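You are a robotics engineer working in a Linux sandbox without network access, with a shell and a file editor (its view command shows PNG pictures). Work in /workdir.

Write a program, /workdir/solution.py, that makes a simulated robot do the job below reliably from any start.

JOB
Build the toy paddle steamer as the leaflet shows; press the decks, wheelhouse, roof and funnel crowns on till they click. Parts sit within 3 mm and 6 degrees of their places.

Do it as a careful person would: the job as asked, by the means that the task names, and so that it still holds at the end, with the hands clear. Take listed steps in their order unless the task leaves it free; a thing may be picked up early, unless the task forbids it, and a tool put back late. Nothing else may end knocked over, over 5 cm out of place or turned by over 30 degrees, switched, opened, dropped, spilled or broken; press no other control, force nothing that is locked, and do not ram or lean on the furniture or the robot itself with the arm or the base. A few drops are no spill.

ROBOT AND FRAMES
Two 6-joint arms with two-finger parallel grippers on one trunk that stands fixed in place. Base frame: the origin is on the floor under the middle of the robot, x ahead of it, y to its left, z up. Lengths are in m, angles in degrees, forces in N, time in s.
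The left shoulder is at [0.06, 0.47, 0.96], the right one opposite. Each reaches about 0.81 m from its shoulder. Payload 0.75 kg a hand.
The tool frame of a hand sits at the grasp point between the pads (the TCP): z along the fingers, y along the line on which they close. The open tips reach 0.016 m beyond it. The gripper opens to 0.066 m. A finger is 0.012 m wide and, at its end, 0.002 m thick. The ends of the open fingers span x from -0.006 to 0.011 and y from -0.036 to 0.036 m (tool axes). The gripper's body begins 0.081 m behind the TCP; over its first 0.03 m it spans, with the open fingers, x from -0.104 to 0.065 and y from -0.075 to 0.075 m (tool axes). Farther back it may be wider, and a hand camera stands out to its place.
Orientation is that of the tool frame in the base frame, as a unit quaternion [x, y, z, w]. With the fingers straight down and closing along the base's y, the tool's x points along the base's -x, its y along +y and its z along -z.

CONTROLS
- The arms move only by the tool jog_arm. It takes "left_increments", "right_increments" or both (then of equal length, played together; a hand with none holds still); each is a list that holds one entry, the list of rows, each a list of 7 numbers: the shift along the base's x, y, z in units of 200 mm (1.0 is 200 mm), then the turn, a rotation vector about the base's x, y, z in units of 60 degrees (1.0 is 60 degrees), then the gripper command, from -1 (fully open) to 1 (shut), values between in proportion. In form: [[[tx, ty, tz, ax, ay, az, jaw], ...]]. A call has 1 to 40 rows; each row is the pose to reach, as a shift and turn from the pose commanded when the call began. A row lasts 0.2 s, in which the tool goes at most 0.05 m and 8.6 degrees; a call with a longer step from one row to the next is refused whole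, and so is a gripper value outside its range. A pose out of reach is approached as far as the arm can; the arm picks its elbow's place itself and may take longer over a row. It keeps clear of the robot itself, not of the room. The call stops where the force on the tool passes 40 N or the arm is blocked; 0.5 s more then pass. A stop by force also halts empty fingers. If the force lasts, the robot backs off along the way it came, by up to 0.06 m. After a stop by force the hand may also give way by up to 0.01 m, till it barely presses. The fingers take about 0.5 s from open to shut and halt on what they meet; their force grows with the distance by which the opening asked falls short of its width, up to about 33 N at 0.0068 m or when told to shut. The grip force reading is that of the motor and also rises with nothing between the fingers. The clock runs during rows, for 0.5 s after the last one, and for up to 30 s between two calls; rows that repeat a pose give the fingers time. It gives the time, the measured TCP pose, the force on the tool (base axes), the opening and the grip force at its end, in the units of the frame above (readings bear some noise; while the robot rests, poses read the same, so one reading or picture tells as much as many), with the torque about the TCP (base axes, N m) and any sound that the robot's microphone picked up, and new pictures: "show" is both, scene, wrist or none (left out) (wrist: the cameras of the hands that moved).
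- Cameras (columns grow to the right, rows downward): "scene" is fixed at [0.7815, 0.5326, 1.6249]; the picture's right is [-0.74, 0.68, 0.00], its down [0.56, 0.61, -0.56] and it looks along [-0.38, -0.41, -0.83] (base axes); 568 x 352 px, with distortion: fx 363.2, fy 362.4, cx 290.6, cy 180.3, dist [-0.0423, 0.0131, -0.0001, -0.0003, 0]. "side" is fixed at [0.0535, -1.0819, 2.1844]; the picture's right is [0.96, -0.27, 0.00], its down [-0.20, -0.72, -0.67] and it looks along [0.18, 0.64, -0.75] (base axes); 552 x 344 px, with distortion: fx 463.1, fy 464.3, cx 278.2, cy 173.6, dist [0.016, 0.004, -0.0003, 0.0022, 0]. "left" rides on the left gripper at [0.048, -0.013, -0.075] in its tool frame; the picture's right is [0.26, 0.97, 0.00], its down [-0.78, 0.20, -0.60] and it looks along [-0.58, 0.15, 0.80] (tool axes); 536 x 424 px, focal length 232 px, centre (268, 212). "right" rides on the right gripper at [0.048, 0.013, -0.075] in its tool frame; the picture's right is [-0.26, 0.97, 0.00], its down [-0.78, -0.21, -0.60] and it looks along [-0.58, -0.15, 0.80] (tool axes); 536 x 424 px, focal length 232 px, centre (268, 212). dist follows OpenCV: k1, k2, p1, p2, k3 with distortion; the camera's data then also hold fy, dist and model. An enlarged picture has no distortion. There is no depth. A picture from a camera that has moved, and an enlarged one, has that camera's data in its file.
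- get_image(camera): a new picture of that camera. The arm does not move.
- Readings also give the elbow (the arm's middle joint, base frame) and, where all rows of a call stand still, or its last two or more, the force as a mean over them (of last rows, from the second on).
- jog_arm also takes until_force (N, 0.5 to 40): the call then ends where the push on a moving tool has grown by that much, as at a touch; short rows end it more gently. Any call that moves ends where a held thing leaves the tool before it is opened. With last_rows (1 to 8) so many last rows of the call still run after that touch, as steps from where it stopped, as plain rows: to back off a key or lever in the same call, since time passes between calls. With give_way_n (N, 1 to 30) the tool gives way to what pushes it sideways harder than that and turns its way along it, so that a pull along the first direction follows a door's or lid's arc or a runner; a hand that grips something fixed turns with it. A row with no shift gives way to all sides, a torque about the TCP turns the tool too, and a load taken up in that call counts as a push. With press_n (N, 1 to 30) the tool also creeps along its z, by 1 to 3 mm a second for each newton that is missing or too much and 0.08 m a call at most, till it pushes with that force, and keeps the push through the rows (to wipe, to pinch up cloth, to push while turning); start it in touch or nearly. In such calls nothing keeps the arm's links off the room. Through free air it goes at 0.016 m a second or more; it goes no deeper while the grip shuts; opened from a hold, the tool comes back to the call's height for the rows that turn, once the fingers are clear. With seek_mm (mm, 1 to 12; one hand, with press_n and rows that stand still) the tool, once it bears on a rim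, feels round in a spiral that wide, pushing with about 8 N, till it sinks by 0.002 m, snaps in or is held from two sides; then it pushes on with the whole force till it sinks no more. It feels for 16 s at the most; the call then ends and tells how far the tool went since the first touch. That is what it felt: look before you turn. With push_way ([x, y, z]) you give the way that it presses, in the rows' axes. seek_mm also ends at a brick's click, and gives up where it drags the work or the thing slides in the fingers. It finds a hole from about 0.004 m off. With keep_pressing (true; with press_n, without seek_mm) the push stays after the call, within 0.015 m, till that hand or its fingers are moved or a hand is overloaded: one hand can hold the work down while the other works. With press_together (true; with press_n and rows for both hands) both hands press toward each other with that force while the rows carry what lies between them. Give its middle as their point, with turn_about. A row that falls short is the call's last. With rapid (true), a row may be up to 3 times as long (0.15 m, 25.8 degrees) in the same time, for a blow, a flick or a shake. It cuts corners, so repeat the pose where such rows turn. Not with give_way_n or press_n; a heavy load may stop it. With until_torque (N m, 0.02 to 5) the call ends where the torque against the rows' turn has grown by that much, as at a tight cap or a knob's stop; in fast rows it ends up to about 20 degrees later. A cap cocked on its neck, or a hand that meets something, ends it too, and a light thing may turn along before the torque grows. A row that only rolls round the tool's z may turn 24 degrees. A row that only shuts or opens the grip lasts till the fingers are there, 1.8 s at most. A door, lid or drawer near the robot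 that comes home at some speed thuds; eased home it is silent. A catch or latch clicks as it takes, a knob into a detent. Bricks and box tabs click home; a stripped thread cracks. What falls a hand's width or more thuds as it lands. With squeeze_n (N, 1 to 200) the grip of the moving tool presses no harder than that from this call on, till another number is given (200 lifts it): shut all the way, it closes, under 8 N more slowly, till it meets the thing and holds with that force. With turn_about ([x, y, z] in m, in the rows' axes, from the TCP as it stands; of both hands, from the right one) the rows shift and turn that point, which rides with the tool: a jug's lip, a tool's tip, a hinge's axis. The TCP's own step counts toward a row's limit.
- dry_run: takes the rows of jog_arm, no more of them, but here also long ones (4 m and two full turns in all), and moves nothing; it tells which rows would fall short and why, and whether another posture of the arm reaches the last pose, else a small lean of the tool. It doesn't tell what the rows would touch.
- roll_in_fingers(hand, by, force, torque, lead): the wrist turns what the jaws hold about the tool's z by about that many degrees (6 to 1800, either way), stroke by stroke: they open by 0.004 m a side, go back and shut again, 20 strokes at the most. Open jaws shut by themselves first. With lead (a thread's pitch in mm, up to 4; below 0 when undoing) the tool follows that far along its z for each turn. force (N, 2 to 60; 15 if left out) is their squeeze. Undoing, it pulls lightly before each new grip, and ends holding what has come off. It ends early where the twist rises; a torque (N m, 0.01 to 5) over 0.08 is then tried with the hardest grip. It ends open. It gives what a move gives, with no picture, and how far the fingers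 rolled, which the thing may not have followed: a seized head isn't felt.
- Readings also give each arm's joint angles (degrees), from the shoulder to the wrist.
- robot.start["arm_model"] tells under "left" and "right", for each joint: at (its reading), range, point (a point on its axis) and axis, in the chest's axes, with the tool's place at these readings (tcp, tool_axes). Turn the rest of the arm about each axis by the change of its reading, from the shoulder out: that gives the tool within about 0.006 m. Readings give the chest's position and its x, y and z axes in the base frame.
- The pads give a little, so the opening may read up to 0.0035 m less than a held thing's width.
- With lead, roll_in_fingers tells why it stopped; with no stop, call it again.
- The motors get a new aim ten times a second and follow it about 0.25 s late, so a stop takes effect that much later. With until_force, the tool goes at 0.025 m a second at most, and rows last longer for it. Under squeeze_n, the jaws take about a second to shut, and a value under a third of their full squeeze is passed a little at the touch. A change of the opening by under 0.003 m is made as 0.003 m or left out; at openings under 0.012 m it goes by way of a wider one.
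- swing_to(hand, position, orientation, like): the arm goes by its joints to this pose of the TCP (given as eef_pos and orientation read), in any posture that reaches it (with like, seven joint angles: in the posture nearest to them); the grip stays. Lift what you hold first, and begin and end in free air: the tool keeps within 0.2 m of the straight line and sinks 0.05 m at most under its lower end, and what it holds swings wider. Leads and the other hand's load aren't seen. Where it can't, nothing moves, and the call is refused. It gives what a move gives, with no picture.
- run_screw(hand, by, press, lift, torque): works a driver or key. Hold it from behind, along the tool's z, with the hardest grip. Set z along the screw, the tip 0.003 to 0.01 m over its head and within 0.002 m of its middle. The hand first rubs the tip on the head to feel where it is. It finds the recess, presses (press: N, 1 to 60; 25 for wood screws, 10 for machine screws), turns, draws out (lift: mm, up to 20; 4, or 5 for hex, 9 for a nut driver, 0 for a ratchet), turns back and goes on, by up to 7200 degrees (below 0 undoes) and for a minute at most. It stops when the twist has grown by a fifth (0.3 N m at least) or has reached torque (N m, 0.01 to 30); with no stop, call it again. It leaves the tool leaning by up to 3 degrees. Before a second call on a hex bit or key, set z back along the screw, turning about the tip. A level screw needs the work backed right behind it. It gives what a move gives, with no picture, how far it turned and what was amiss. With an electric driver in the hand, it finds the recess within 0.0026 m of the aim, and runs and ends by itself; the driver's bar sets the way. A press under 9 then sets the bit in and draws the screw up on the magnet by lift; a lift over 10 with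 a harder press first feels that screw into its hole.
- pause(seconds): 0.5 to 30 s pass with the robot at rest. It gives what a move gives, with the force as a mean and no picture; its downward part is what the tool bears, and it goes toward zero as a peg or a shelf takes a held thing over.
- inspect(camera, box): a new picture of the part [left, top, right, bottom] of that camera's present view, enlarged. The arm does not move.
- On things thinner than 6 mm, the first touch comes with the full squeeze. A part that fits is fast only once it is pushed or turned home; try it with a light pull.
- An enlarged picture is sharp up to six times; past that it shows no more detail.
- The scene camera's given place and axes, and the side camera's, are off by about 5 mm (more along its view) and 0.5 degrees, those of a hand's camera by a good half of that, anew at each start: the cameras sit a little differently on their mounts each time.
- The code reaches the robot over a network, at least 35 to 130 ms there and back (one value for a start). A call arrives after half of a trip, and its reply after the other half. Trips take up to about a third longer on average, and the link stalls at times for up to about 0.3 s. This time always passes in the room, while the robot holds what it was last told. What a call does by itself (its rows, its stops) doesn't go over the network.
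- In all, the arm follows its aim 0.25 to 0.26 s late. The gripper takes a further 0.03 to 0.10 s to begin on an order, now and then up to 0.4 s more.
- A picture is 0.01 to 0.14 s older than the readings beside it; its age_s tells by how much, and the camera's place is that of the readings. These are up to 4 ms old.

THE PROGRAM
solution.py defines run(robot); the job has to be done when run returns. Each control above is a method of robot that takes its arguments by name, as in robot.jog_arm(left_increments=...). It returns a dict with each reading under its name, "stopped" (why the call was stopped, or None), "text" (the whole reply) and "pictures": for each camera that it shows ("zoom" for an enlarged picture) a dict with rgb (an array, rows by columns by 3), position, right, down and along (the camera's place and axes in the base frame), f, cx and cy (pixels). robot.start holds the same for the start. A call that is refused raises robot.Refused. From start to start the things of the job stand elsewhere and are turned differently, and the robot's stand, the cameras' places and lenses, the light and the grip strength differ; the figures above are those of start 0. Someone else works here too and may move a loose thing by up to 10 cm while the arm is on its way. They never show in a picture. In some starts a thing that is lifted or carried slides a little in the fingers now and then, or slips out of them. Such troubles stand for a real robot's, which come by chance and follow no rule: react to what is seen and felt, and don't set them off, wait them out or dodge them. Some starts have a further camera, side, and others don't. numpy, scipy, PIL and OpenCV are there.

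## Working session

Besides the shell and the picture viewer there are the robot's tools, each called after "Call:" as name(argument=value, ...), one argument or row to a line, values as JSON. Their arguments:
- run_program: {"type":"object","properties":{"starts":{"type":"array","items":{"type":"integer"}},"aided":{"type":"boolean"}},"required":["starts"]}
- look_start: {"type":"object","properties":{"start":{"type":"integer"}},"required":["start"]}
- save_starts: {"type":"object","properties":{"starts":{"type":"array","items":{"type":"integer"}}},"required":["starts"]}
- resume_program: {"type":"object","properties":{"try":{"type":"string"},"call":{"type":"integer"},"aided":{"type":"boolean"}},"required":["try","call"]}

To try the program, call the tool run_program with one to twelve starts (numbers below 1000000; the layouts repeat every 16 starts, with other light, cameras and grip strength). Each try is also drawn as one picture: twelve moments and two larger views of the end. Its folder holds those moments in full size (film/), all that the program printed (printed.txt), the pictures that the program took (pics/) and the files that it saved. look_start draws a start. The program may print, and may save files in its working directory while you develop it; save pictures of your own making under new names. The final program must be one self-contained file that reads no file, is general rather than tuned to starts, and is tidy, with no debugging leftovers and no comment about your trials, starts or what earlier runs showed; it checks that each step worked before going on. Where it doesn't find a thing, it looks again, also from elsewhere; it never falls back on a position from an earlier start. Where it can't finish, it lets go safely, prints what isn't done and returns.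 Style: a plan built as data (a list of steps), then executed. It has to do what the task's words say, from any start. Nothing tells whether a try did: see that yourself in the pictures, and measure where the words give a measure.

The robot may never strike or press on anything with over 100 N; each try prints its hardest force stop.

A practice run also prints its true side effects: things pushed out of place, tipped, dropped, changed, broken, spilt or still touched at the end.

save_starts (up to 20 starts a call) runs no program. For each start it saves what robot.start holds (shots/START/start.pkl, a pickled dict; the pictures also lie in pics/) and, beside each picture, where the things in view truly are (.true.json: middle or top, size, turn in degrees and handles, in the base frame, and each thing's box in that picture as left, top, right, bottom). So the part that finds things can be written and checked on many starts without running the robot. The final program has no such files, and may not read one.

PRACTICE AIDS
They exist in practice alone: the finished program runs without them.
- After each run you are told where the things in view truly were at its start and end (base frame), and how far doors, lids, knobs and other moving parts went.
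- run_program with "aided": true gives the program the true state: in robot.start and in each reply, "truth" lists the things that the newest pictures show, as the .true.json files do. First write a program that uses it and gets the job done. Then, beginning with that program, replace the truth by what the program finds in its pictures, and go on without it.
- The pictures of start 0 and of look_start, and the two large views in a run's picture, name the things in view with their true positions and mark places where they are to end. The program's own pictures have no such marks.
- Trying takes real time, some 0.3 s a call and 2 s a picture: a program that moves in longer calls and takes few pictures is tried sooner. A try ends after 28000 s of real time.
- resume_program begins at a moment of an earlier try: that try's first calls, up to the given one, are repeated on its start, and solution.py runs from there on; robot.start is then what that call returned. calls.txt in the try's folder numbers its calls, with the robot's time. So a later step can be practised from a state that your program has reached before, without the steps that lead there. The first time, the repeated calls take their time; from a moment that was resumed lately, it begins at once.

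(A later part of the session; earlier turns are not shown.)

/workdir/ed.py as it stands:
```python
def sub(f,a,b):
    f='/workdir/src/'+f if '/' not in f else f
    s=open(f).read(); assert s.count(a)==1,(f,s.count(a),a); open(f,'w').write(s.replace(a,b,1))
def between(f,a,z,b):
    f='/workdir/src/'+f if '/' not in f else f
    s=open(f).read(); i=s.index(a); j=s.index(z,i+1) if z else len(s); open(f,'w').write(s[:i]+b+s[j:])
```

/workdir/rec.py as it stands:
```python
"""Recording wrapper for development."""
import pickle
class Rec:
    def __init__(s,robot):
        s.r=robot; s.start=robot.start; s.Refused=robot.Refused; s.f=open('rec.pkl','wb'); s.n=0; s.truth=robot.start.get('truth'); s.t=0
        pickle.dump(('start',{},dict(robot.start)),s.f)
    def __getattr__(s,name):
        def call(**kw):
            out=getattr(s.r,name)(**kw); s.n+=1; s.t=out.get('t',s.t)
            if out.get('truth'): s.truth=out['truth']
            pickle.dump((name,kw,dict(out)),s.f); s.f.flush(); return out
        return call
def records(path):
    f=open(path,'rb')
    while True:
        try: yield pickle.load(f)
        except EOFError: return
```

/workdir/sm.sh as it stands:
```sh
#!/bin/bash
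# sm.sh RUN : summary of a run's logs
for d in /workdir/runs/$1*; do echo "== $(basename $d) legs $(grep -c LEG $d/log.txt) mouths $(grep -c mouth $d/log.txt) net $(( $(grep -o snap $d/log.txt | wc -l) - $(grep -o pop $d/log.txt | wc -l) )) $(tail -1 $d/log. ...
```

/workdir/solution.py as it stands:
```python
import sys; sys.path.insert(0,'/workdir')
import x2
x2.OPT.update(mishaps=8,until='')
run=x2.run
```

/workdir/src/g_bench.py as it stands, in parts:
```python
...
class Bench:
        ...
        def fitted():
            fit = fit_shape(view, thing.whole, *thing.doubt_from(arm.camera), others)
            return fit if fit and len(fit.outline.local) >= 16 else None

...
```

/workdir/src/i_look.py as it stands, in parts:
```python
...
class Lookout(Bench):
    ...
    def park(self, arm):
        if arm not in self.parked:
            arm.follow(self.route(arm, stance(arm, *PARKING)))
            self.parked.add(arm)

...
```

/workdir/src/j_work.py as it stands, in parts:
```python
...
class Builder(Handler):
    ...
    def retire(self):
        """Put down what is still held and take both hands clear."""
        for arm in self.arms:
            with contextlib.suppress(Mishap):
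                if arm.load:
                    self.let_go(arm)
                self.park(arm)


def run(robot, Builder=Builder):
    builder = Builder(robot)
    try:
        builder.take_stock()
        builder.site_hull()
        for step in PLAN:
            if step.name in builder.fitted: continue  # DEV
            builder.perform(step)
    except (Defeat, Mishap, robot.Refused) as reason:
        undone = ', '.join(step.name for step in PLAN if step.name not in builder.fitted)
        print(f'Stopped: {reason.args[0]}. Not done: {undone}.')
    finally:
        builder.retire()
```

```bash
cd /workdir; ./sm.sh 065 30 | sed -n 1,22p | cut -c1-200; grep -n "LEG\|MISHAP\|GONE\|hunt\|MISTAKEN" runs/065_start104/log.txt | cut -c1-170 | sed -n 1,50p
```

```text
== 065_start104 legs 27 mouths 27 net 6 [1038 1193s] PLACED flag flag [0.3 0.3 1.6] [-0.3  0.   0.1]
[220 272s] MISHAP stopped in row 10 (left hand): the held thing left the tool; the commanded pose is now the measured one
[242 286s] GONE pillar [np.float64(0.04897883629767975), np.float64(0.23504257925418318), np.float64(0.4850013455072248), np.float
[242 286s] hunt ['pillar']
[266 313s] hunt ['pillar']
[276 328s] hunt ['pillar']
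[300 349s] hunt ['pillar']
[497 589s] MISHAP no pillar is to be seen
[519 606s] hunt []
[535 634s] MISHAP the rack is not where it was
[568 664s] hunt []
[583 686s] MISHAP the rack is not where it was
[617 717s] hunt []
== 065_start111 legs 23 mouths 23 net 6 [809 874s] PLACED flag flag [0.4 0.3 1.7] [-0.2  0.1  0.1]
== 065_start117 legs 24 mouths 23 net 6 [797 926s] PLACED flag flag [-0.5  0.2  0.6] [ 0.5  0.8 -0.8]
[69 87s] MISHAP the paddle wheel is not where it was
[90 102s] hunt []
== 065_start119 legs 22 mouths 25 net 6 [837 954s] PLACED flag flag [0.  0.  0.4] [-0.4  0.3 -1. ]
== 065_start124 legs 8 mouths 6 net 0 [833 992s] MISHAP no ballast is to be seen
[117 142s] MISHAP the ballast is not where it was put
[138 158s] hunt ['ballast']
[162 182s] hunt ['ballast']
37:[67 50s] LEG paddle wheel -> table right cost 7.8 tilt 8/8 skew 0 pinch [ 9. -4.  0.] spare [16. 16.] [ 0.41 -0.07] [ 0.42 -0.52] real 191 cpu 65 rss 730
59:[90 106s] LEG ballast -> table right cost 8.4 tilt 5/5 skew 0 pinch [0. 0. 7.] spare [16. 16.] [0.35 0.05] [ 0.49 -0.59] real 230 cpu 67 rss 730
83:[115 140s] LEG hull -> hull right cost 6.8 tilt 5/5 skew 0 pinch [ 10. -31.  19.] spare [16. 16.] [ 0.48 -0.09] [ 0.42 -0.  ] real 258 cpu 68 rss 730
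106:[140 173s] LEG motor -> motor right cost 10.9 tilt 5/5 skew 0 pinch [ 0.  0. 12.] spare [16. 10.] [ 0.37 -0.22] [ 0.47 -0.06] real 285 cpu 69 rss 730
138:[173 216s] LEG ballast -> ballast right cost 15.0 tilt 0/0 skew 0 pinch [-0.  0. 11.] spare [16. 16.] [ 0.5  -0.59] [ 0.38 -0.02] real 324 cpu 70 rss 730
168:[204 248s] LEG main deck -> main deck left cost 12.3 tilt 15/15 skew 0 pinch [-3.  0. 12.] spare [16. 10.] [0.55 0.23] [ 0.42 -0.04] real 352 cpu 71 rss 730
182:[220 272s] MISHAP stopped in row 10 (left hand): the held thing left the tool; the commanded pose is now the measured one
183:[242 286s] GONE pillar [np.float64(0.04897883629767975), np.float64(0.23504257925418318), np.float64(0.4850013455072248), np.float64(0.2897297972840739)]
269:[242 286s] hunt ['pillar']
308:[266 313s] hunt ['pillar']
344:[276 328s] hunt ['pillar']
379:[300 349s] hunt ['pillar']
380:[300 349s] LEG main deck -> main deck left cost 12.5 tilt 15/20 skew 0 pinch [-3.  0. 12.] spare [16. 10.] [0.49 0.14] [ 0.42 -0.03] real 462 cpu 104 rss 744
416:[338 399s] LEG paddle wheel -> paddle wheel right cost 11.6 tilt 3/2 skew 0 pinch [12.  5. -0.] spare [16. 16.] [ 0.42 -0.51] [ 0.52 -0.09] real 515 cpu 106 rss 744
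447:[370 437s] LEG saloon -> saloon left cost 12.5 tilt 20/20 skew 0 pinch [-20.  -0.  13.] spare [10. 16.] [0.47 0.26] [ 0.41 -0.03] real 557 cpu 108 rss 744
478:[401 477s] LEG pillar -> aft port pillar right cost 7.3 tilt 10/10 skew 0 pinch [ 0.  0. 23.] spare [16. 16.] [0.31 0.1 ] [ 0.47 -0.08] real 595 cpu 110 rss 744
508:[433 516s] LEG pillar -> aft starboard pillar right cost 8.8 tilt 15/15 skew 0 pinch [-0. -0. 23.] spare [16. 16.] [0.39 0.08] [ 0.49 -0.05] real 631 cpu 111 rss 744
537:[463 547s] LEG pillar -> forward port pillar left cost 6.2 tilt 10/10 skew 0 pinch [ 0.  0. 23.] spare [16. 16.] [0.33 0.32] [ 0.36 -0.02] real 660 cpu 112 rss 744
569:[497 589s] MISHAP no pillar is to be seen
578:[519 606s] hunt []
579:[519 606s] LEG pillar -> rack left cost 34.6 tilt 30/60 skew 0 pinch [ 0. -0. 17.] spare [ 6. 16.] [0.45 0.1 ] [0.38 0.25] real 720 cpu 118 rss 744
592:[535 634s] MISHAP the rack is not where it was
606:[568 664s] hunt []
607:[568 664s] LEG pillar -> rack left cost 35.8 tilt 30/60 skew 0 pinch [ 0.  0. 23.] spare [ 6. 16.] [0.45 0.1 ] [0.38 0.25] real 774 cpu 122 rss 744
620:[583 686s] MISHAP the rack is not where it was
635:[617 717s] hunt []
636:[617 717s] LEG pillar -> rack left cost 32.3 tilt 31/60 skew 0 pinch [-0. -0. 17.] spare [ 6. 16.] [0.45 0.11] [0.37 0.3 ] real 828 cpu 125 rss 744
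668:[651 757s] LEG pillar -> forward starboard pillar left cost 10.0 tilt 5/5 skew 0 pinch [ 0. -0. 17.] spare [16. 16.] [0.37 0.29] [0.38 0.01] real 872 cpu 127 rss 744
696:[680 790s] LEG upper deck -> upper deck right cost 9.1 tilt 0/0 skew 0 pinch [-3. -0. 11.] spare [16. 16.] [ 0.56 -0.33] [ 0.43 -0.03] real 914 cpu 129 rss 744
729:[715 833s] LEG funnel -> aft funnel right cost 5.6 tilt 5/5 skew 0 pinch [ 0. -0. 30.] spare [16. 16.] [ 0.38 -0.16] [ 0.46 -0.05] real 971 cpu 130 rss 744
761:[748 869s] LEG funnel -> forward funnel right cost 5.6 tilt 5/5 skew 0 pinch [ 0.  0. 30.] spare [16. 16.] [ 0.45 -0.37] [ 0.43 -0.03] real 1018 cpu 132 rss 744
790:[778 904s] LEG wheelhouse -> wheelhouse right cost 5.8 tilt 5/5 skew 0 pinch [ 0. -0. 12.] spare [16. 16.] [ 0.5  -0.33] [ 0.39 -0.02] real 1067 cpu 133 rss 744
817:[806 934s] LEG crown -> aft crown right cost 6.3 tilt 5/5 skew 0 pinch [0. 0. 5.] spare [16. 16.] [ 0.38 -0.34] [ 0.46 -0.05] real 1109 cpu 135 rss 744
864:[854 990s] LEG crown -> forward crown right cost 6.9 tilt 5/5 skew 0 pinch [0. 0. 5.] spare [16. 16.] [ 0.56 -0.48] [ 0.43 -0.04] real 1200 cpu 137 rss 744
895:[886 1025s] LEG roof -> roof right cost 5.6 tilt 5/5 skew 0 pinch [ 0.  0. 13.] spare [16. 16.] [ 0.44 -0.28] [ 0.39 -0.02] real 1257 cpu 138 rss 744
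925:[917 1062s] LEG mast -> mast left cost 5.3 tilt 4/5 skew 0 pinch [-0.  0. 58.] spare [16. 16.] [0.41 0.29] [0.33 0.02] real 1314 cpu 140 rss 744
955:[949 1100s] LEG life ring -> life ring left cost 6.1 tilt 5/5 skew 0 pinch [ 0. -0.  5.] spare [16. 16.] [0.42 0.16] [0.31 0.03] real 1365 cpu 141 rss 744
983:[977 1128s] LEG flag -> table left cost 16.2 tilt 24/25 skew 0 pinch [-17.  -0.  10.] spare [16. 16.] [0.58 0.09] [0.51 0.23] real 1412 cpu 146 rss 744
1004:[999 1152s] LEG flag -> flag left cost 5.6 tilt 5/5 skew 0 pinch [-17.  -0.  10.] spare [16. 16.] [0.51 0.23] [0.35 0.01] real 1435 cpu 147 rss 744
```

```bash
cd /workdir && cat src/f_arm.py; cat build.py; cat src/header.txt; cat heard.py; head -c 1200 runs/066_start120/calls.txt
```

```text
from e_belief import *


# ---------------------------------------------------------------- driving an arm

STIFFNESS = np.array([43, 265, 227, 78, 37, 10.4])              # of the joints, N m per radian
PLAY = np.array([0.27, 0.74, 0.39, 0.05, 0.08, 0.26]) * DEG     # how far a joint trails its command
JITTER = np.array([0.06, 0.14, 0.18, 0.13, 0.2, 0.3]) * DEG     # and how much that scatters
PINCH = np.array([3.1, 0, 15.5]) * MM                           # where the fingertips hold, in the tool
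WIDEST = 66 * MM
STEADY = dict(give_way_n=30)                                    # the arm tracks small steps best this way


@functools.cache
def finger_pair(gap):
    """The fingers in the tool's frame, this many millimetres apart."""
    tip = (17.2, -1.9, 8.2, 0.06, 1.66), (-40, -21.9, 19.3, 5.5, 27.2)
    root = (-39.9, -22, 23, 5.5, 27), (-48, -26, 28, 6.3, 28), (-57, -27, 29, 7, 28), (-82, -21, 22, 7.5, 28)
    return Shape(*[
        Solid('black', Loft([[(x, sign * (y + gap / 2), z) for x, y in ((x0, y0), (x1, y0), (x1, y1), (x0, y1))]
                             for z, x0, x1, y0, y1 in levels]), exact=levels is tip)
        for levels in (tip, root) for sign in (1, -1)])


def sag(angles):
    """How far its own weight turns each joint from its command."""
    upper = LINKS[1, 0] * math.cos(angles[1]) + LINKS[1, 2] * math.sin(angles[1])
    fore = LINKS[2, 0] * math.cos(angles[1] + angles[2])
    torque = -2.5 * forward(angles)[1][2] + (0, 15 * upper + 4.5 * fore, 4.5 * fore, 0, 0, 0)
    return torque / STIFFNESS


def stride(twists):
    """How long a move counts as: by its shift or, if that tells more, by its turn."""
    return np.maximum(length(twists[..., :3]), 0.3 * length(twists[..., 3:]))


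class Mishap(Exception):
    """Something did not go as planned; the step may be tried again."""


class Arm:
    def __init__(self, robot, belief, side):
        self.robot, self.side = robot, side
        self.shoulder = Node(belief, None, frame(SHOULDERS[side]), spread(7, 4, 4, 0.4, 0.4, 0))
        self.linkage = Linkage(belief, self.shoulder)
        self.tool = Node(belief, self.linkage, at(), spread(0, 0, 0, 0, 0, 0))
        self.read(robot.start)
        mount = inverse(self.reading) @ camera_pose(robot.start['pictures'][side])
        self.camera = Node(belief, self.tool, mount, spread(2.5, 2.5, 3, 0.2, 0.2, 0.2))
        self.mountings = []
        self.command = self.angles - sag(self.angles)
        self.gap = WIDEST
        self.load = None
        self.sounds = []
        self.blocked = []       # poses that the tool has lately failed to get to

    def read(self, reply):
        self.reply, self.opening = reply, reply[f'{self.side}_opening']
        self.touching = reply[f'{self.side}_contact_force'][2] > 6.5
        rotation = Rotation.from_quat(reply[f'{self.side}_orientation']).as_matrix()
        self.locate(frame(reply[f'{self.side}_eef_pos'], rotation))

    def read_picture(self, picture):
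        """The arm may have settled since its last reading; a picture's camera pose tells where."""
        self.mountings.append(twist_between(self.camera.base, inverse(self.reading) @ camera_pose(picture)))
        self.locate(camera_pose(picture) @ inverse(nudged(self.camera.base, np.median(self.mountings, 0))))

    def locate(self, reading):
        self.reading, self.angles = reading, joints_for(shifted(reading, -SHOULDERS[self.side]))
        self.suppose(self.angles)

    def suppose(self, angles):
        """Set the arm's model to these joint readings."""
        travel = length(angles - self.linkage.angles)
        if travel:
            self.tool.fade(min(travel / (20 * DEG), 1), spread(0.3, 0.3, 0.3, 0.1, 0.1, 0.1))
            self.tool.loosen(spread(0.1, 0.1, 0.1, 0.04, 0.04, 0.04))
            self.linkage.angles = angles

    def angles_for(self, poses):
        """The joint readings at which the tool truly has these poses."""
        return joints_for(inverse(self.shoulder.pose) @ poses) - self.linkage.offsets

    def pose_at(self, angles):
        return self.shoulder.pose @ forward(angles + self.linkage.offsets)[0]

    @property
    def fingers(self):
        return finger_pair(round(self.opening / MM * 2) / 2)

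    @property
    def clicked(self):
        """Whether more joints were heard to snap home than to pop open."""
        return len(self.sounds) > 2 * self.sounds.count('pop')

    def send(self, commands, **options):
        """Command the joints through these angles, one row each."""
        steps = []
        for before, after in zip([self.command] + commands, commands):
            count = 1 + int(stride(twist_between(forward(before)[0], forward(after)[0])) / (43 * MM))
            steps += list(np.linspace(before, after, count + 1)[1:])
        for first in range(0, len(steps), 40):
            origin, rows = forward(self.command)[0], []
            for command in steps[first:first + 40]:
                twist = twist_between(origin, forward(command)[0])
                rows.append([*twist[:3] / 0.2, *twist[3:] / (60 * DEG), 1 - 2 * self.gap / WIDEST])
            try:
                self.read(self.robot.jog_arm(**{f'{self.side}_increments': [np.array(rows).tolist()]}, **options))
            except self.robot.Refused as refusal:
                raise Mishap(str(refusal)) from refusal
            self.command = steps[first:first + 40][-1]
            self.sounds += re.findall('snap|click|pop', str(self.reply.get('heard')))
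            if self.reply['stopped']:
                self.command = self.angles - sag(self.angles) / 2
                raise Mishap(self.reply['stopped'])

    def follow(self, path, speed=0.16, free=True, **options):
        """Take the joints along a path of angles, allowing for their sag and play.

        Where a move through free air ends tells how far the supposed command has drifted.
        """
        path = np.array([self.angles, *path])
        if np.isnan(path).any():
            raise Mishap('a place is out of reach')
        poses = [forward(angles)[0] for angles in path]
        twists = np.array([twist_between(*pair) for pair in zip(poses, poses[1:])])
        rows = np.r_[0, np.cumsum(stride(twists)) / (0.2 * speed)]
        count = math.ceil(rows[-1] + 0.5)
        times = np.minimum(np.arange(1, count + 1) / (count - 0.5), 1) * rows[-1]
        commands, before = [], self.angles
        lean = np.clip((self.command - self.angles + sag(self.angles)) / PLAY, -0.99, 0.99)
        for angles in np.stack([np.interp(times, rows, column) for column in path.T], 1):
            moving = abs(angles - before) > JITTER / 2
            lean, before = np.where(moving, np.sign(angles - before), lean), np.where(moving, angles, before)
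            commands.append(angles - sag(angles) + lean * PLAY)
        self.send(commands + commands[-1:], **options)
        if free:
            lead = self.command - self.angles + sag(self.angles)
            expected = np.where(abs(lean) == 1, lean * PLAY, lead.clip(-PLAY, PLAY))
            self.command = self.command - (lead - expected) * (0.8 if count > 4 else 0.5)

    def slide(self, pose, speed=0.1, free=True):
        """Take the tool straight to a pose."""
        start = self.pose_at(self.angles)
        twist = twist_between(start, pose @ inverse(self.tool.local))
        count = 1 + int(stride(twist) / (8 * MM))
        self.follow([self.angles_for(nudged(start, twist * (k + 1) / count)) for k in range(count)],
                    speed, free, **STEADY)

    def grip(self, gap, **options):
        self.gap = gap
        self.send([self.command], **STEADY, **options)

    def press(self, force):
        """Bear down at the fingertips with this force; the robot may cut it short."""
        rates = in_axes(self.shoulder.pose[:3, :3]) @ self.linkage.solved()[1]
        torque = -force * (lever(self.tool.pose[:3, :3] @ PINCH) @ rates)[2]
        goal = self.angles - sag(self.angles) + torque / STIFFNESS
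        with contextlib.suppress(Mishap):
            self.send(list(np.linspace(self.command, goal, 4)[1:]))
"""Concatenate src into a self-contained file."""
import re,sys
ORDER='a_geom b_solids c_parts d_sight e_belief f_arm g_bench g2_search h_plan i_look j_work'.split()
out=[open('/workdir/src/header.txt').read()]
for f in ORDER:
    L=[l for l in open(f'/workdir/src/{f}.py').read().split('\n') if not re.match(r'from \w+ import \*',l) and '# DEV' not in l]
    out.append('\n'.join(L).strip('\n')+'\n\n\n')
s=''.join(out).rstrip('\n')+'\n'
s=s.replace('def run(robot, Builder=Builder)','def run(robot)')
assert 'note' not in s.replace('denote','') and 'DEV' not in s
open(sys.argv[1] if len(sys.argv)>1 else '/workdir/solution.py','w').write(s)
compile(s,'s','exec'); print(s.count('\n'),'lines; long:',sum(len(l)>120 for l in s.split('\n')))
"""Builds the toy paddle steamer.

PLAN lists the leaflet's steps and `run` carries them out. The hand cameras find the parts by colour
and measure them by fitting their shapes to edges; the same measurements calibrate the arms.
Each step is checked by the grip's opening, by sight and, where a part has to click, by ear.
"""
import sys,glob
from rec import records
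for f in sys.argv[1:]:
  for d in sorted(glob.glob(f'/workdir/runs/{f}*')):
    try: h=[(i,r[2].get('heard')) for i,r in enumerate(records(d+'/rec.pkl')) if isinstance(r[2],dict) and r[2].get('heard')]
    except Exception as e: print(d,e); continue
    s=' '.join(x for _,x in h)
    print(d.split('/')[-1],'net',s.count('snap')+s.count('click')-s.count('pop'),' '.join(f'{i}:{x}' for i,x in h if x!='snap'))
1 3.4 s jog_arm
2 6.6 s jog_arm
3 6.7 s get_image
4 6.8 s inspect
5 6.8 s inspect
6 8.9 s jog_arm
7 9.0 s get_image
8 9.1 s inspect
9 9.1 s inspect
10 11.2 s jog_arm
11 11.2 s get_image
12 11.3 s inspect
13 11.4 s inspect
14 13.5 s jog_arm
15 13.6 s get_image
16 13.7 s inspect
17 13.7 s inspect
18 16.2 s jog_arm
19 16.2 s get_image
20 16.6 s inspect
21 16.7 s inspect
22 18.7 s jog_arm
23 21.9 s jog_arm
24 22.0 s get_image
25 22.1 s inspect
26 22.1 s inspect
27 24.2 s jog_arm
28 24.2 s get_image
29 24.3 s inspect
30 24.4 s inspect
31 26.4 s jog_arm
32 26.5 s get_image
33 26.6 s inspect
34 26.7 s inspect
35 28.7 s jog_arm
36 28.8 s get_image
37 28.9 s inspect
38 29.0 s inspect
39 31.4 s jog_arm
40 31.5 s get_image
41 31.6 s inspect
42 31.7 s inspect
43 35.0 s jog_arm
44 35.0 s get_image
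45 35.1 s inspect
46 35.2 s inspect
47 37.3 s jog_arm
48 37.4 s get_image
49 37.4 s inspect
50 37.6 s inspect
51 39.6 s jog_arm
52 39.7 s get_image
53 39.8 s inspect
54 39.9 s inspect
55 42.1 s jog_arm
56 45.5 s jog_arm
57 45.6 s get_image
58 45.7 s inspect
59 45.8 s inspect
60 47.8 s jog_arm
61 47.9 s get_image
62 48.0 s inspect
63 48.1 s inspect
64 50.1 s jog_arm
65 50.2 s get_image
66 50.2 s inspec
```

```bash
cd /workdir && cat sm.sh; timeout 560 python heard.py 052 053 054 055 056 059 064 065 066 | cut -c1-200
```

```text
#!/bin/bash
# sm.sh RUN : summary of a run's logs
for d in /workdir/runs/$1*; do echo "== $(basename $d) legs $(grep -c LEG $d/log.txt) mouths $(grep -c mouth $d/log.txt) net $(( $(grep -o snap $d/log.txt | wc -l) - $(grep -o pop $d/log.txt | wc -l) )) $(tail -1 $d/log.txt | cut -c1-90)"; grep -E "MISHAP|stock \['|hunt|GONE|CHECK" $d/log.txt | cut -c1-130 | head -${2:-12}; done
052_start138 net 6 
052_start27 net 6 
052_start40 net 6 
052_start49 net 6 
052_start57 net 6 
053_start46 net 6 
053_start47 net 6 
053_start52 net 1 
053_start53 net 6 
053_start67 net 6 
054_start101 net 6 
054_start103 net 6 
054_start106 net 6 
054_start108 net 6 
054_start116 net 6 
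055_start109 net 6 
055_start110 net 6 
055_start112 net 6 643:pop, snap
055_start114 net 6 
055_start118 net 6 
056_start161 net 6 
056_start163 net 6 
056_start164 net 6 787:thud
056_start167 net 0 365:thud, thud 470:thud, thud
056_start168 net 6 
059_start121 net 6 
059_start122 net 6 
059_start127 net 6 
059_start132 net 6 
059_start133 net 6 
064_start102 net 6 
064_start105 net 6 
064_start107 net 6 
064_start113 net 6 
064_start115 net 6 
065_start104 net 6 
065_start111 net 6 
065_start117 net 6 
065_start119 net 6 
065_start124 net 0 115:thud 116:thud
066_start120 net 6 
066_start123 net 6 
066_start124 net 6 
066_start125 net 6 
066_start126 net 6 
```

```bash
cd /workdir && python - <<'E'
from ed import *
sub('f_arm.py',"""        self.sounds = []
""","""        self.sounds = []        # what joints have lately been heard to do
        self.clicks = 0         # how many have snapped home in all, less those that have popped open
""")
sub('f_arm.py',"""            self.sounds += re.findall('snap|click|pop', str(self.reply.get('heard')))
""","""            for sound in re.findall('snap|click|pop', str(self.reply.get('heard'))):
                self.sounds.append(sound)
                self.clicks += -1 if sound == 'pop' else 1
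""")
sub('j_work.py',"""                self.park(arm)


def run""","""                self.park(arm)

    def report(self):
        undone = ', '.join(step.name for step in PLAN if step.name not in self.fitted)
        print(f'Not done: {undone}.' if undone else f'All {len(PLAN)} parts are fitted.')
        print(f'{sum(arm.clicks for arm in self.arms)} of {sum(step.click for step in PLAN)} joints have clicked home.')


def run""")
sub('j_work.py',"""        undone = ', '.join(step.name for step in PLAN if step.name not in builder.fitted)
        print(f'Stopped: {reason.args[0]}. Not done: {undone}.')
    finally:
        builder.retire()""","""        print(f'Stopped: {reason.args[0]}.')
    finally:
        builder.retire()
        builder.report()""")
E
tail -22 src/j_work.py; python build.py && python -m pyflakes solution.py 2>&1 | head; cp solution.py old/solution_067.py
```

```text
                    self.let_go(arm)
                self.park(arm)

    def report(self):
        undone = ', '.join(step.name for step in PLAN if step.name not in self.fitted)
        print(f'Not done: {undone}.' if undone else f'All {len(PLAN)} parts are fitted.')
        print(f'{sum(arm.clicks for arm in self.arms)} of {sum(step.click for step in PLAN)} joints have clicked home.')


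def run(robot, Builder=Builder):
    builder = Builder(robot)
    try:
        builder.take_stock()
        builder.site_hull()
        for step in PLAN:
            if step.name in builder.fitted: continue  # DEV
            builder.perform(step)
    except (Defeat, Mishap, robot.Refused) as reason:
        print(f'Stopped: {reason.args[0]}.')
    finally:
        builder.retire()
        builder.report()
2572 lines; long: 0
python3.13: No module named pyflakes
```

Call:
run_program(
  starts=[200,201,202,203,204],
)

```text
start 200: the program ran to its end; ended at 982 s after 856 calls; force stops 0; side effects: none; picture: runs/067_start200/film.png
truly, at the start (base frame, m): boat hull middle [0.503, -0.08, 0.762], turned -85.0 degrees; ballast bar middle [0.339, 0.041, 0.745], turned 92.0 degrees; clockwork motor middle [0.365, -0.225, 0.748], turned 170.0 degrees; paddle wheel middle [0.398, -0.07, 0.761], turned -71.0 degrees; deck pillar middle [0.325, 0.316, 0.758], turned 150.0 degrees; deck pillar middle [0.464, 0.113, 0.758], turned -101.0 degrees; deck pillar middle [0.304, 0.096, 0.758], turned 12.0 degrees; deck pillar middle [0.38, 0.074, 0.758], turned 89.0 degrees; boat funnel middle [0.44, -0.378, 0.76], turned -77.0 degrees; boat funnel middle [0.376, -0.166, 0.76], turned 161.0 degrees; boat saloon middle [0.463, 0.282, 0.751], turned 87.0 degrees; boat mast middle [0.406, 0.287, 0.789], turned -90.0 degrees; boat flag middle [0.578, 0.078, 0.747], turned -72.0 degrees; life ring middle [0.407, 0.157, 0.767], turned -90.0 degrees; main deck middle [0.542, 0.22, 0.746], turned -96.0 degrees; funnel crown middle [0.372, -0.34, 0.744], turned 56.0 degrees
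truly, at the end (base frame, m): boat hull middle [0.392, -0.035, 0.762], turned 140.0 degrees; ballast bar middle [0.367, -0.015, 0.749], turned -40.0 degrees; clockwork motor middle [0.434, -0.072, 0.752], turned -40.0 degrees; paddle wheel middle [0.487, -0.115, 0.765], turned -40.0 degrees; deck pillar middle [0.342, -0.018, 0.787], turned -17.0 degrees; deck pillar middle [0.366, 0.011, 0.787], turned -110.0 degrees; deck pillar middle [0.432, -0.095, 0.787], turned 55.0 degrees; deck pillar middle [0.456, -0.066, 0.787], turned 156.0 degrees; boat funnel middle [0.401, -0.044, 0.829], turned -114.0 degrees; boat funnel middle [0.427, -0.066, 0.829], turned 40.0 degrees; boat saloon middle [0.399, -0.042, 0.787], turned -40.0 degrees; boat mast middle [0.322, 0.024, 0.807], turned 119.0 degrees; boat flag middle [0.332, 0.016, 0.845], turned 140.0 degrees; life ring middle [0.301, 0.041, 0.778], turned -132.0 degrees; main deck middle [0.395, -0.039, 0.774], turned 140.0 degrees; funnel crown middle [0.427, -0.066, 0.851], turned -106.0 degrees
All 19 parts are fitted.
6 of 6 joints have clicked home.

start 201: the program ran to its end; ended at 858 s after 786 calls; force stops 0; side effects: none; picture: runs/067_start201/film.png
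truly, at the start (base frame, m): boat hull middle [0.526, 0.036, 0.772], turned -85.0 degrees; ballast bar middle [0.32, 0.118, 0.755], turned -167.0 degrees; clockwork motor middle [0.425, 0.035, 0.758], turned -54.0 degrees; paddle wheel middle [0.429, -0.058, 0.771], turned -87.0 degrees; deck pillar middle [0.369, 0.358, 0.768], turned -51.0 degrees; deck pillar middle [0.277, 0.079, 0.768], turned 103.0 degrees; deck pillar middle [0.261, 0.11, 0.768], turned -58.0 degrees; deck pillar middle [0.275, 0.393, 0.768], turned 82.0 degrees; boat funnel middle [0.63, -0.341, 0.77], turned 44.0 degrees; boat funnel middle [0.343, -0.057, 0.77], turned -31.0 degrees; boat saloon middle [0.389, 0.301, 0.76], turned -76.0 degrees; boat mast middle [0.302, 0.354, 0.799], turned -73.0 degrees; boat flag middle [0.412, 0.324, 0.752], turned -52.0 degrees; life ring middle [0.339, 0.229, 0.777], turned -73.0 degrees; main deck middle [0.462, 0.335, 0.756], turned 115.0 degrees; funnel crown middle [0.42, -0.243, 0.754], turned 66.0 degrees
truly, at the end (base frame, m): boat hull middle [0.391, 0.037, 0.772], turned 38.0 degrees; ballast bar middle [0.416, 0.057, 0.759], turned 38.0 degrees; clockwork motor middle [0.347, 0.002, 0.762], turned -142.0 degrees; paddle wheel middle [0.293, -0.039, 0.775], turned -142.0 degrees; deck pillar middle [0.348, -0.021, 0.797], turned -20.0 degrees; deck pillar middle [0.325, 0.009, 0.797], turned 127.0 degrees; deck pillar middle [0.418, 0.082, 0.797], turned -69.0 degrees; deck pillar middle [0.441, 0.052, 0.797], turned 164.0 degrees; boat funnel middle [0.381, 0.029, 0.839], turned 140.0 degrees; boat funnel middle [0.354, 0.008, 0.839], turned -114.0 degrees; boat saloon middle [0.383, 0.031, 0.796], turned -142.0 degrees; boat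 mast middle [0.463, 0.093, 0.817], turned 151.0 degrees; boat flag middle [0.453, 0.085, 0.855], turned 39.0 degrees; life ring middle [0.484, 0.109, 0.788], turned -16.0 degrees; main deck middle [0.387, 0.033, 0.784], turned 38.0 degrees; funnel crown middle [0.381, 0.029, 0.861], turned 177.0 degrees
All 19 parts are fitted.
6 of 6 joints have clicked home.

start 202: the program ran to its end; ended at 956 s after 856 calls; force stops 0; side effects: none; picture: runs/067_start202/film.png
truly, at the start (base frame, m): boat hull middle [0.587, -0.136, 0.762], turned -79.0 degrees; ballast bar middle [0.475, -0.046, 0.745], turned -166.0 degrees; clockwork motor middle [0.407, -0.111, 0.748], turned 47.0 degrees; paddle wheel middle [0.455, -0.178, 0.761], turned -93.0 degrees; deck pillar middle [0.427, 0.259, 0.758], turned 56.0 degrees; deck pillar middle [0.438, 0.014, 0.758], turned -2.0 degrees; deck pillar middle [0.531, 0.044, 0.758], turned -171.0 degrees; deck pillar middle [0.421, -0.036, 0.758], turned 102.0 degrees; boat funnel middle [0.533, -0.36, 0.76], turned -170.0 degrees; boat funnel middle [0.459, -0.345, 0.76], turned -142.0 degrees; boat saloon middle [0.541, 0.105, 0.751], turned -96.0 degrees; boat mast middle [0.483, 0.177, 0.789], turned -105.0 degrees; boat flag middle [0.444, 0.17, 0.765], turned -141.0 degrees; life ring middle [0.45, 0.051, 0.767], turned -105.0 degrees; main deck middle [0.638, 0.144, 0.746], turned -93.0 degrees; funnel crown middle [0.439, -0.43, 0.744], turned 11.0 degrees
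truly, at the end (base frame, m): boat hull middle [0.479, -0.173, 0.762], turned 150.0 degrees; ballast bar middle [0.452, -0.156, 0.749], turned 150.0 degrees; clockwork motor middle [0.527, -0.201, 0.752], turned -30.0 degrees; paddle wheel middle [0.586, -0.236, 0.765], turned 150.0 degrees; deck pillar middle [0.447, -0.132, 0.787], turned 90.0 degrees; deck pillar middle [0.548, -0.191, 0.787], turned -69.0 degrees; deck pillar middle [0.427, -0.164, 0.787], turned 101.0 degrees; boat funnel middle [0.49, -0.179, 0.829], turned 174.0 degrees; boat funnel middle [0.52, -0.196, 0.829], turned 104.0 degrees; boat saloon middle [0.488, -0.178, 0.787], turned 149.0 degrees; boat mast middle [0.4, -0.126, 0.807], turned 173.0 degrees; boat flag middle [0.411, -0.132, 0.845], turned 149.0 degrees; life ring middle [0.377, -0.112, 0.778], turned 178.0 degrees; main deck middle [0.483, -0.175, 0.774], turned 150.0 degrees; funnel crown middle [0.49, -0.179, 0.851], turned -125.0 degrees; funnel crown middle [0.52, -0.196, 0.851], turned -144.0 degrees
All 19 parts are fitted.
6 of 6 joints have clicked home.

start 203: the program ran to its end; ended at 926 s after 850 calls; force stops 0; side effects: none; picture: runs/067_start203/film.png
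truly, at the start (base frame, m): boat hull middle [0.573, -0.141, 0.768], turned -91.0 degrees; ballast bar middle [0.358, 0.297, 0.751], turned 97.0 degrees; clockwork motor middle [0.572, 0.111, 0.754], turned -113.0 degrees; paddle wheel middle [0.452, -0.108, 0.767], turned -75.0 degrees; deck pillar middle [0.574, 0.362, 0.764], turned -39.0 degrees; deck pillar middle [0.361, 0.063, 0.764], turned -161.0 degrees; deck pillar middle [0.486, 0.014, 0.764], turned 179.0 degrees; deck pillar middle [0.477, 0.115, 0.764], turned -115.0 degrees; boat funnel middle [0.386, -0.234, 0.766], turned -21.0 degrees; boat funnel middle [0.471, -0.193, 0.766], turned 172.0 degrees; boat saloon middle [0.527, 0.274, 0.756], turned -99.0 degrees; boat mast middle [0.459, 0.306, 0.795], turned -93.0 degrees; boat flag middle [0.413, 0.393, 0.753], turned 163.0 degrees; life ring middle [0.452, 0.177, 0.773], turned -93.0 degrees; main deck middle [0.606, 0.254, 0.752], turned -89.0 degrees; funnel crown middle [0.361, -0.18, 0.75], turned 124.0 degrees
truly, at the end (base frame, m): boat hull middle [0.379, 0.014, 0.768], turned 109.0 degrees; ballast bar middle [0.368, 0.045, 0.755], turned 109.0 degrees; clockwork motor middle [0.397, -0.039, 0.758], turned -71.0 degrees; paddle wheel middle [0.42, -0.103, 0.771], turned 109.0 degrees; deck pillar middle [0.419, -0.045, 0.793], turned -53.0 degrees; deck pillar middle [0.383, -0.057, 0.793], turned 12.0 degrees; deck pillar middle [0.381, 0.067, 0.793], turned 136.0 degrees; deck pillar middle [0.345, 0.055, 0.793], turned -132.0 degrees; boat funnel middle [0.394, -0.03, 0.835], turned -133.0 degrees; boat funnel middle [0.383, 0.002, 0.835], turned 174.0 degrees; boat saloon middle [0.382, 0.005, 0.793], turned 109.0 degrees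; boat mast middle [0.35, 0.101, 0.813], turned 100.0 degrees; boat flag middle [0.354, 0.089, 0.851], turned 109.0 degrees; life ring middle [0.341, 0.126, 0.784], turned -111.0 degrees; main deck middle [0.381, 0.009, 0.78], turned 109.0 degrees; funnel crown middle [0.394, -0.03, 0.857], turned -97.0 degrees
All 19 parts are fitted.
6 of 6 joints have clicked home.

start 204: the program ran to its end; ended at 1053 s after 858 calls; force stops 0; side effects: none; picture: runs/067_start204/film.png
truly, at the start (base frame, m): boat hull middle [0.53, 0.02, 0.758], turned -88.0 degrees; ballast bar middle [0.361, 0.063, 0.741], turned -9.0 degrees; clockwork motor middle [0.612, -0.029, 0.744], turned 118.0 degrees; paddle wheel middle [0.425, -0.055, 0.758], turned -101.0 degrees; deck pillar middle [0.395, 0.188, 0.754], turned 163.0 degrees; deck pillar middle [0.469, 0.429, 0.754], turned 79.0 degrees; deck pillar middle [0.332, 0.272, 0.754], turned 97.0 degrees; deck pillar middle [0.3, 0.115, 0.754], turned 150.0 degrees; boat funnel middle [0.405, -0.264, 0.756], turned -115.0 degrees; boat funnel middle [0.603, -0.393, 0.756], turned -75.0 degrees; boat saloon middle [0.482, 0.357, 0.747], turned -92.0 degrees; boat mast middle [0.413, 0.358, 0.785], turned -87.0 degrees; boat flag middle [0.499, 0.22, 0.743], turned -147.0 degrees; life ring middle [0.42, 0.228, 0.763], turned -87.0 degrees; main deck middle [0.563, 0.294, 0.743], turned -90.0 degrees; funnel crown middle [0.603, -0.152, 0.741], turned 105.0 degrees
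truly, at the end (base frame, m): boat hull middle [0.397, 0.0, 0.758], turned 128.0 degrees; ballast bar middle [0.377, 0.024, 0.745], turned -52.0 degrees; clockwork motor middle [0.432, -0.044, 0.748], turned -51.0 degrees; paddle wheel middle [0.473, -0.099, 0.762], turned -52.0 degrees; deck pillar middle [0.381, 0.05, 0.783], turned -142.0 degrees; deck pillar middle [0.455, -0.043, 0.783], turned 116.0 degrees; deck pillar middle [0.352, 0.026, 0.783], turned -153.0 degrees; deck pillar middle [0.425, -0.066, 0.783], turned 142.0 degrees; boat funnel middle [0.426, -0.037, 0.826], turned 33.0 degrees; boat funnel middle [0.405, -0.011, 0.826], turned 82.0 degrees; boat saloon middle [0.403, -0.008, 0.783], turned 128.0 degrees; boat mast middle [0.339, 0.072, 0.803], turned -2.0 degrees; boat flag middle [0.348, 0.062, 0.841], turned 129.0 degrees; life ring middle [0.323, 0.092, 0.774], turned 51.0 degrees; main deck middle [0.4, -0.004, 0.771], turned 129.0 degrees; funnel crown middle [0.405, -0.011, 0.847], turned -141.0 degrees
All 19 parts are fitted.
6 of 6 joints have clicked home.
```

View /workdir/runs/067_start202/film.png

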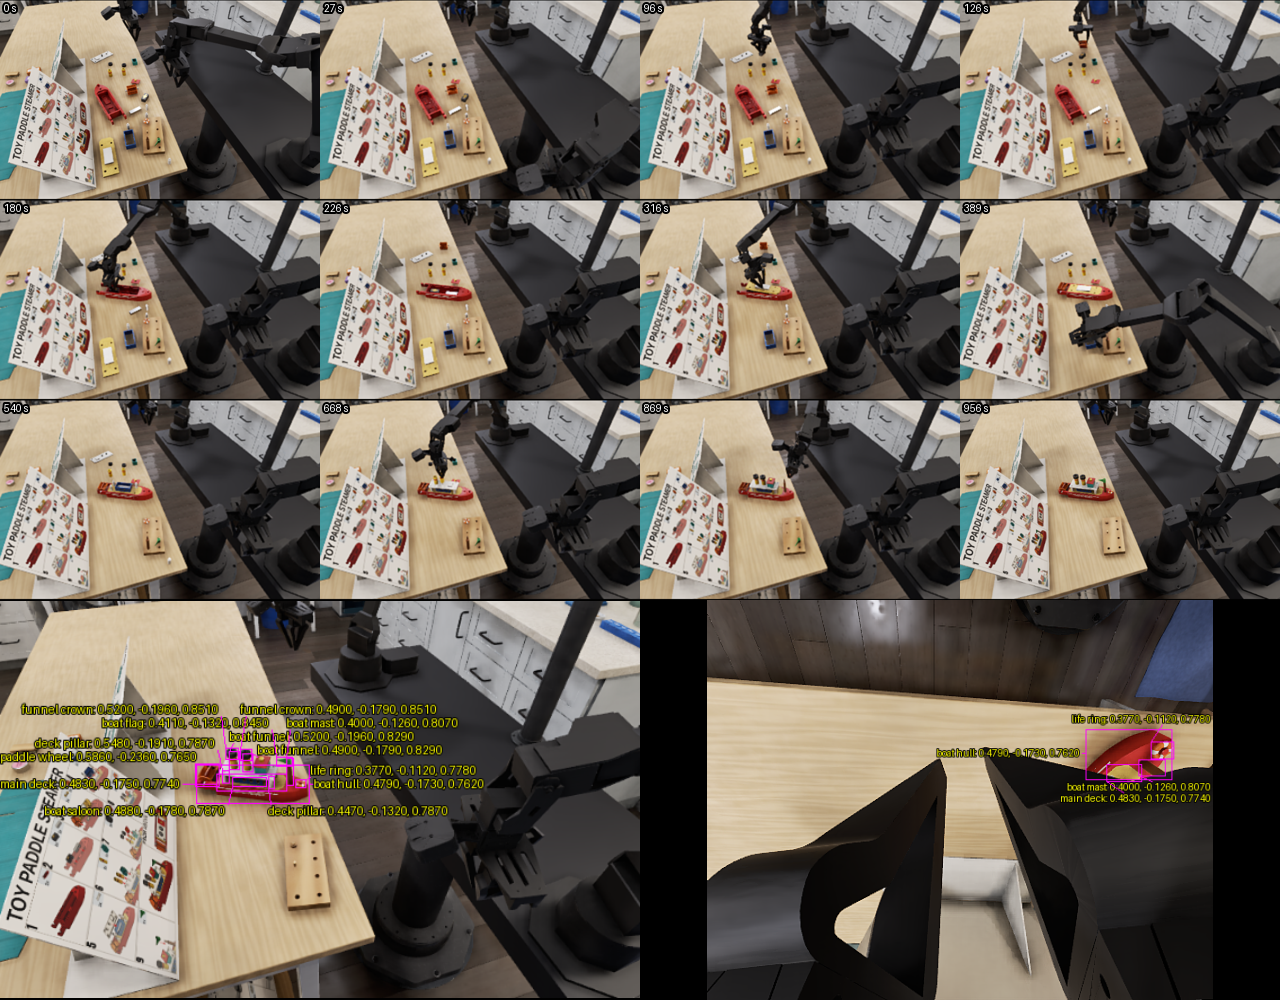

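```bash
cd /workdir; ls runs/067_start202 runs/067_start202/film; ls runs/067_start202/pics | wc -l; du -sh runs/067_start202; df -h . | tail -1
```

```text
runs/067_start202:
calls.txt
film
film.png
pics
printed.txt
solution.py

runs/067_start202/film:
00_0s.png
01_27s.png
02_96s.png
03_126s.png
04_180s.png
05_226s.png
06_316s.png
07_389s.png
08_540s.png
09_668s.png
10_869s.png
11_956s.png
532
79M	runs/067_start202
/dev/vda        252G   38G   44G  47% /
```

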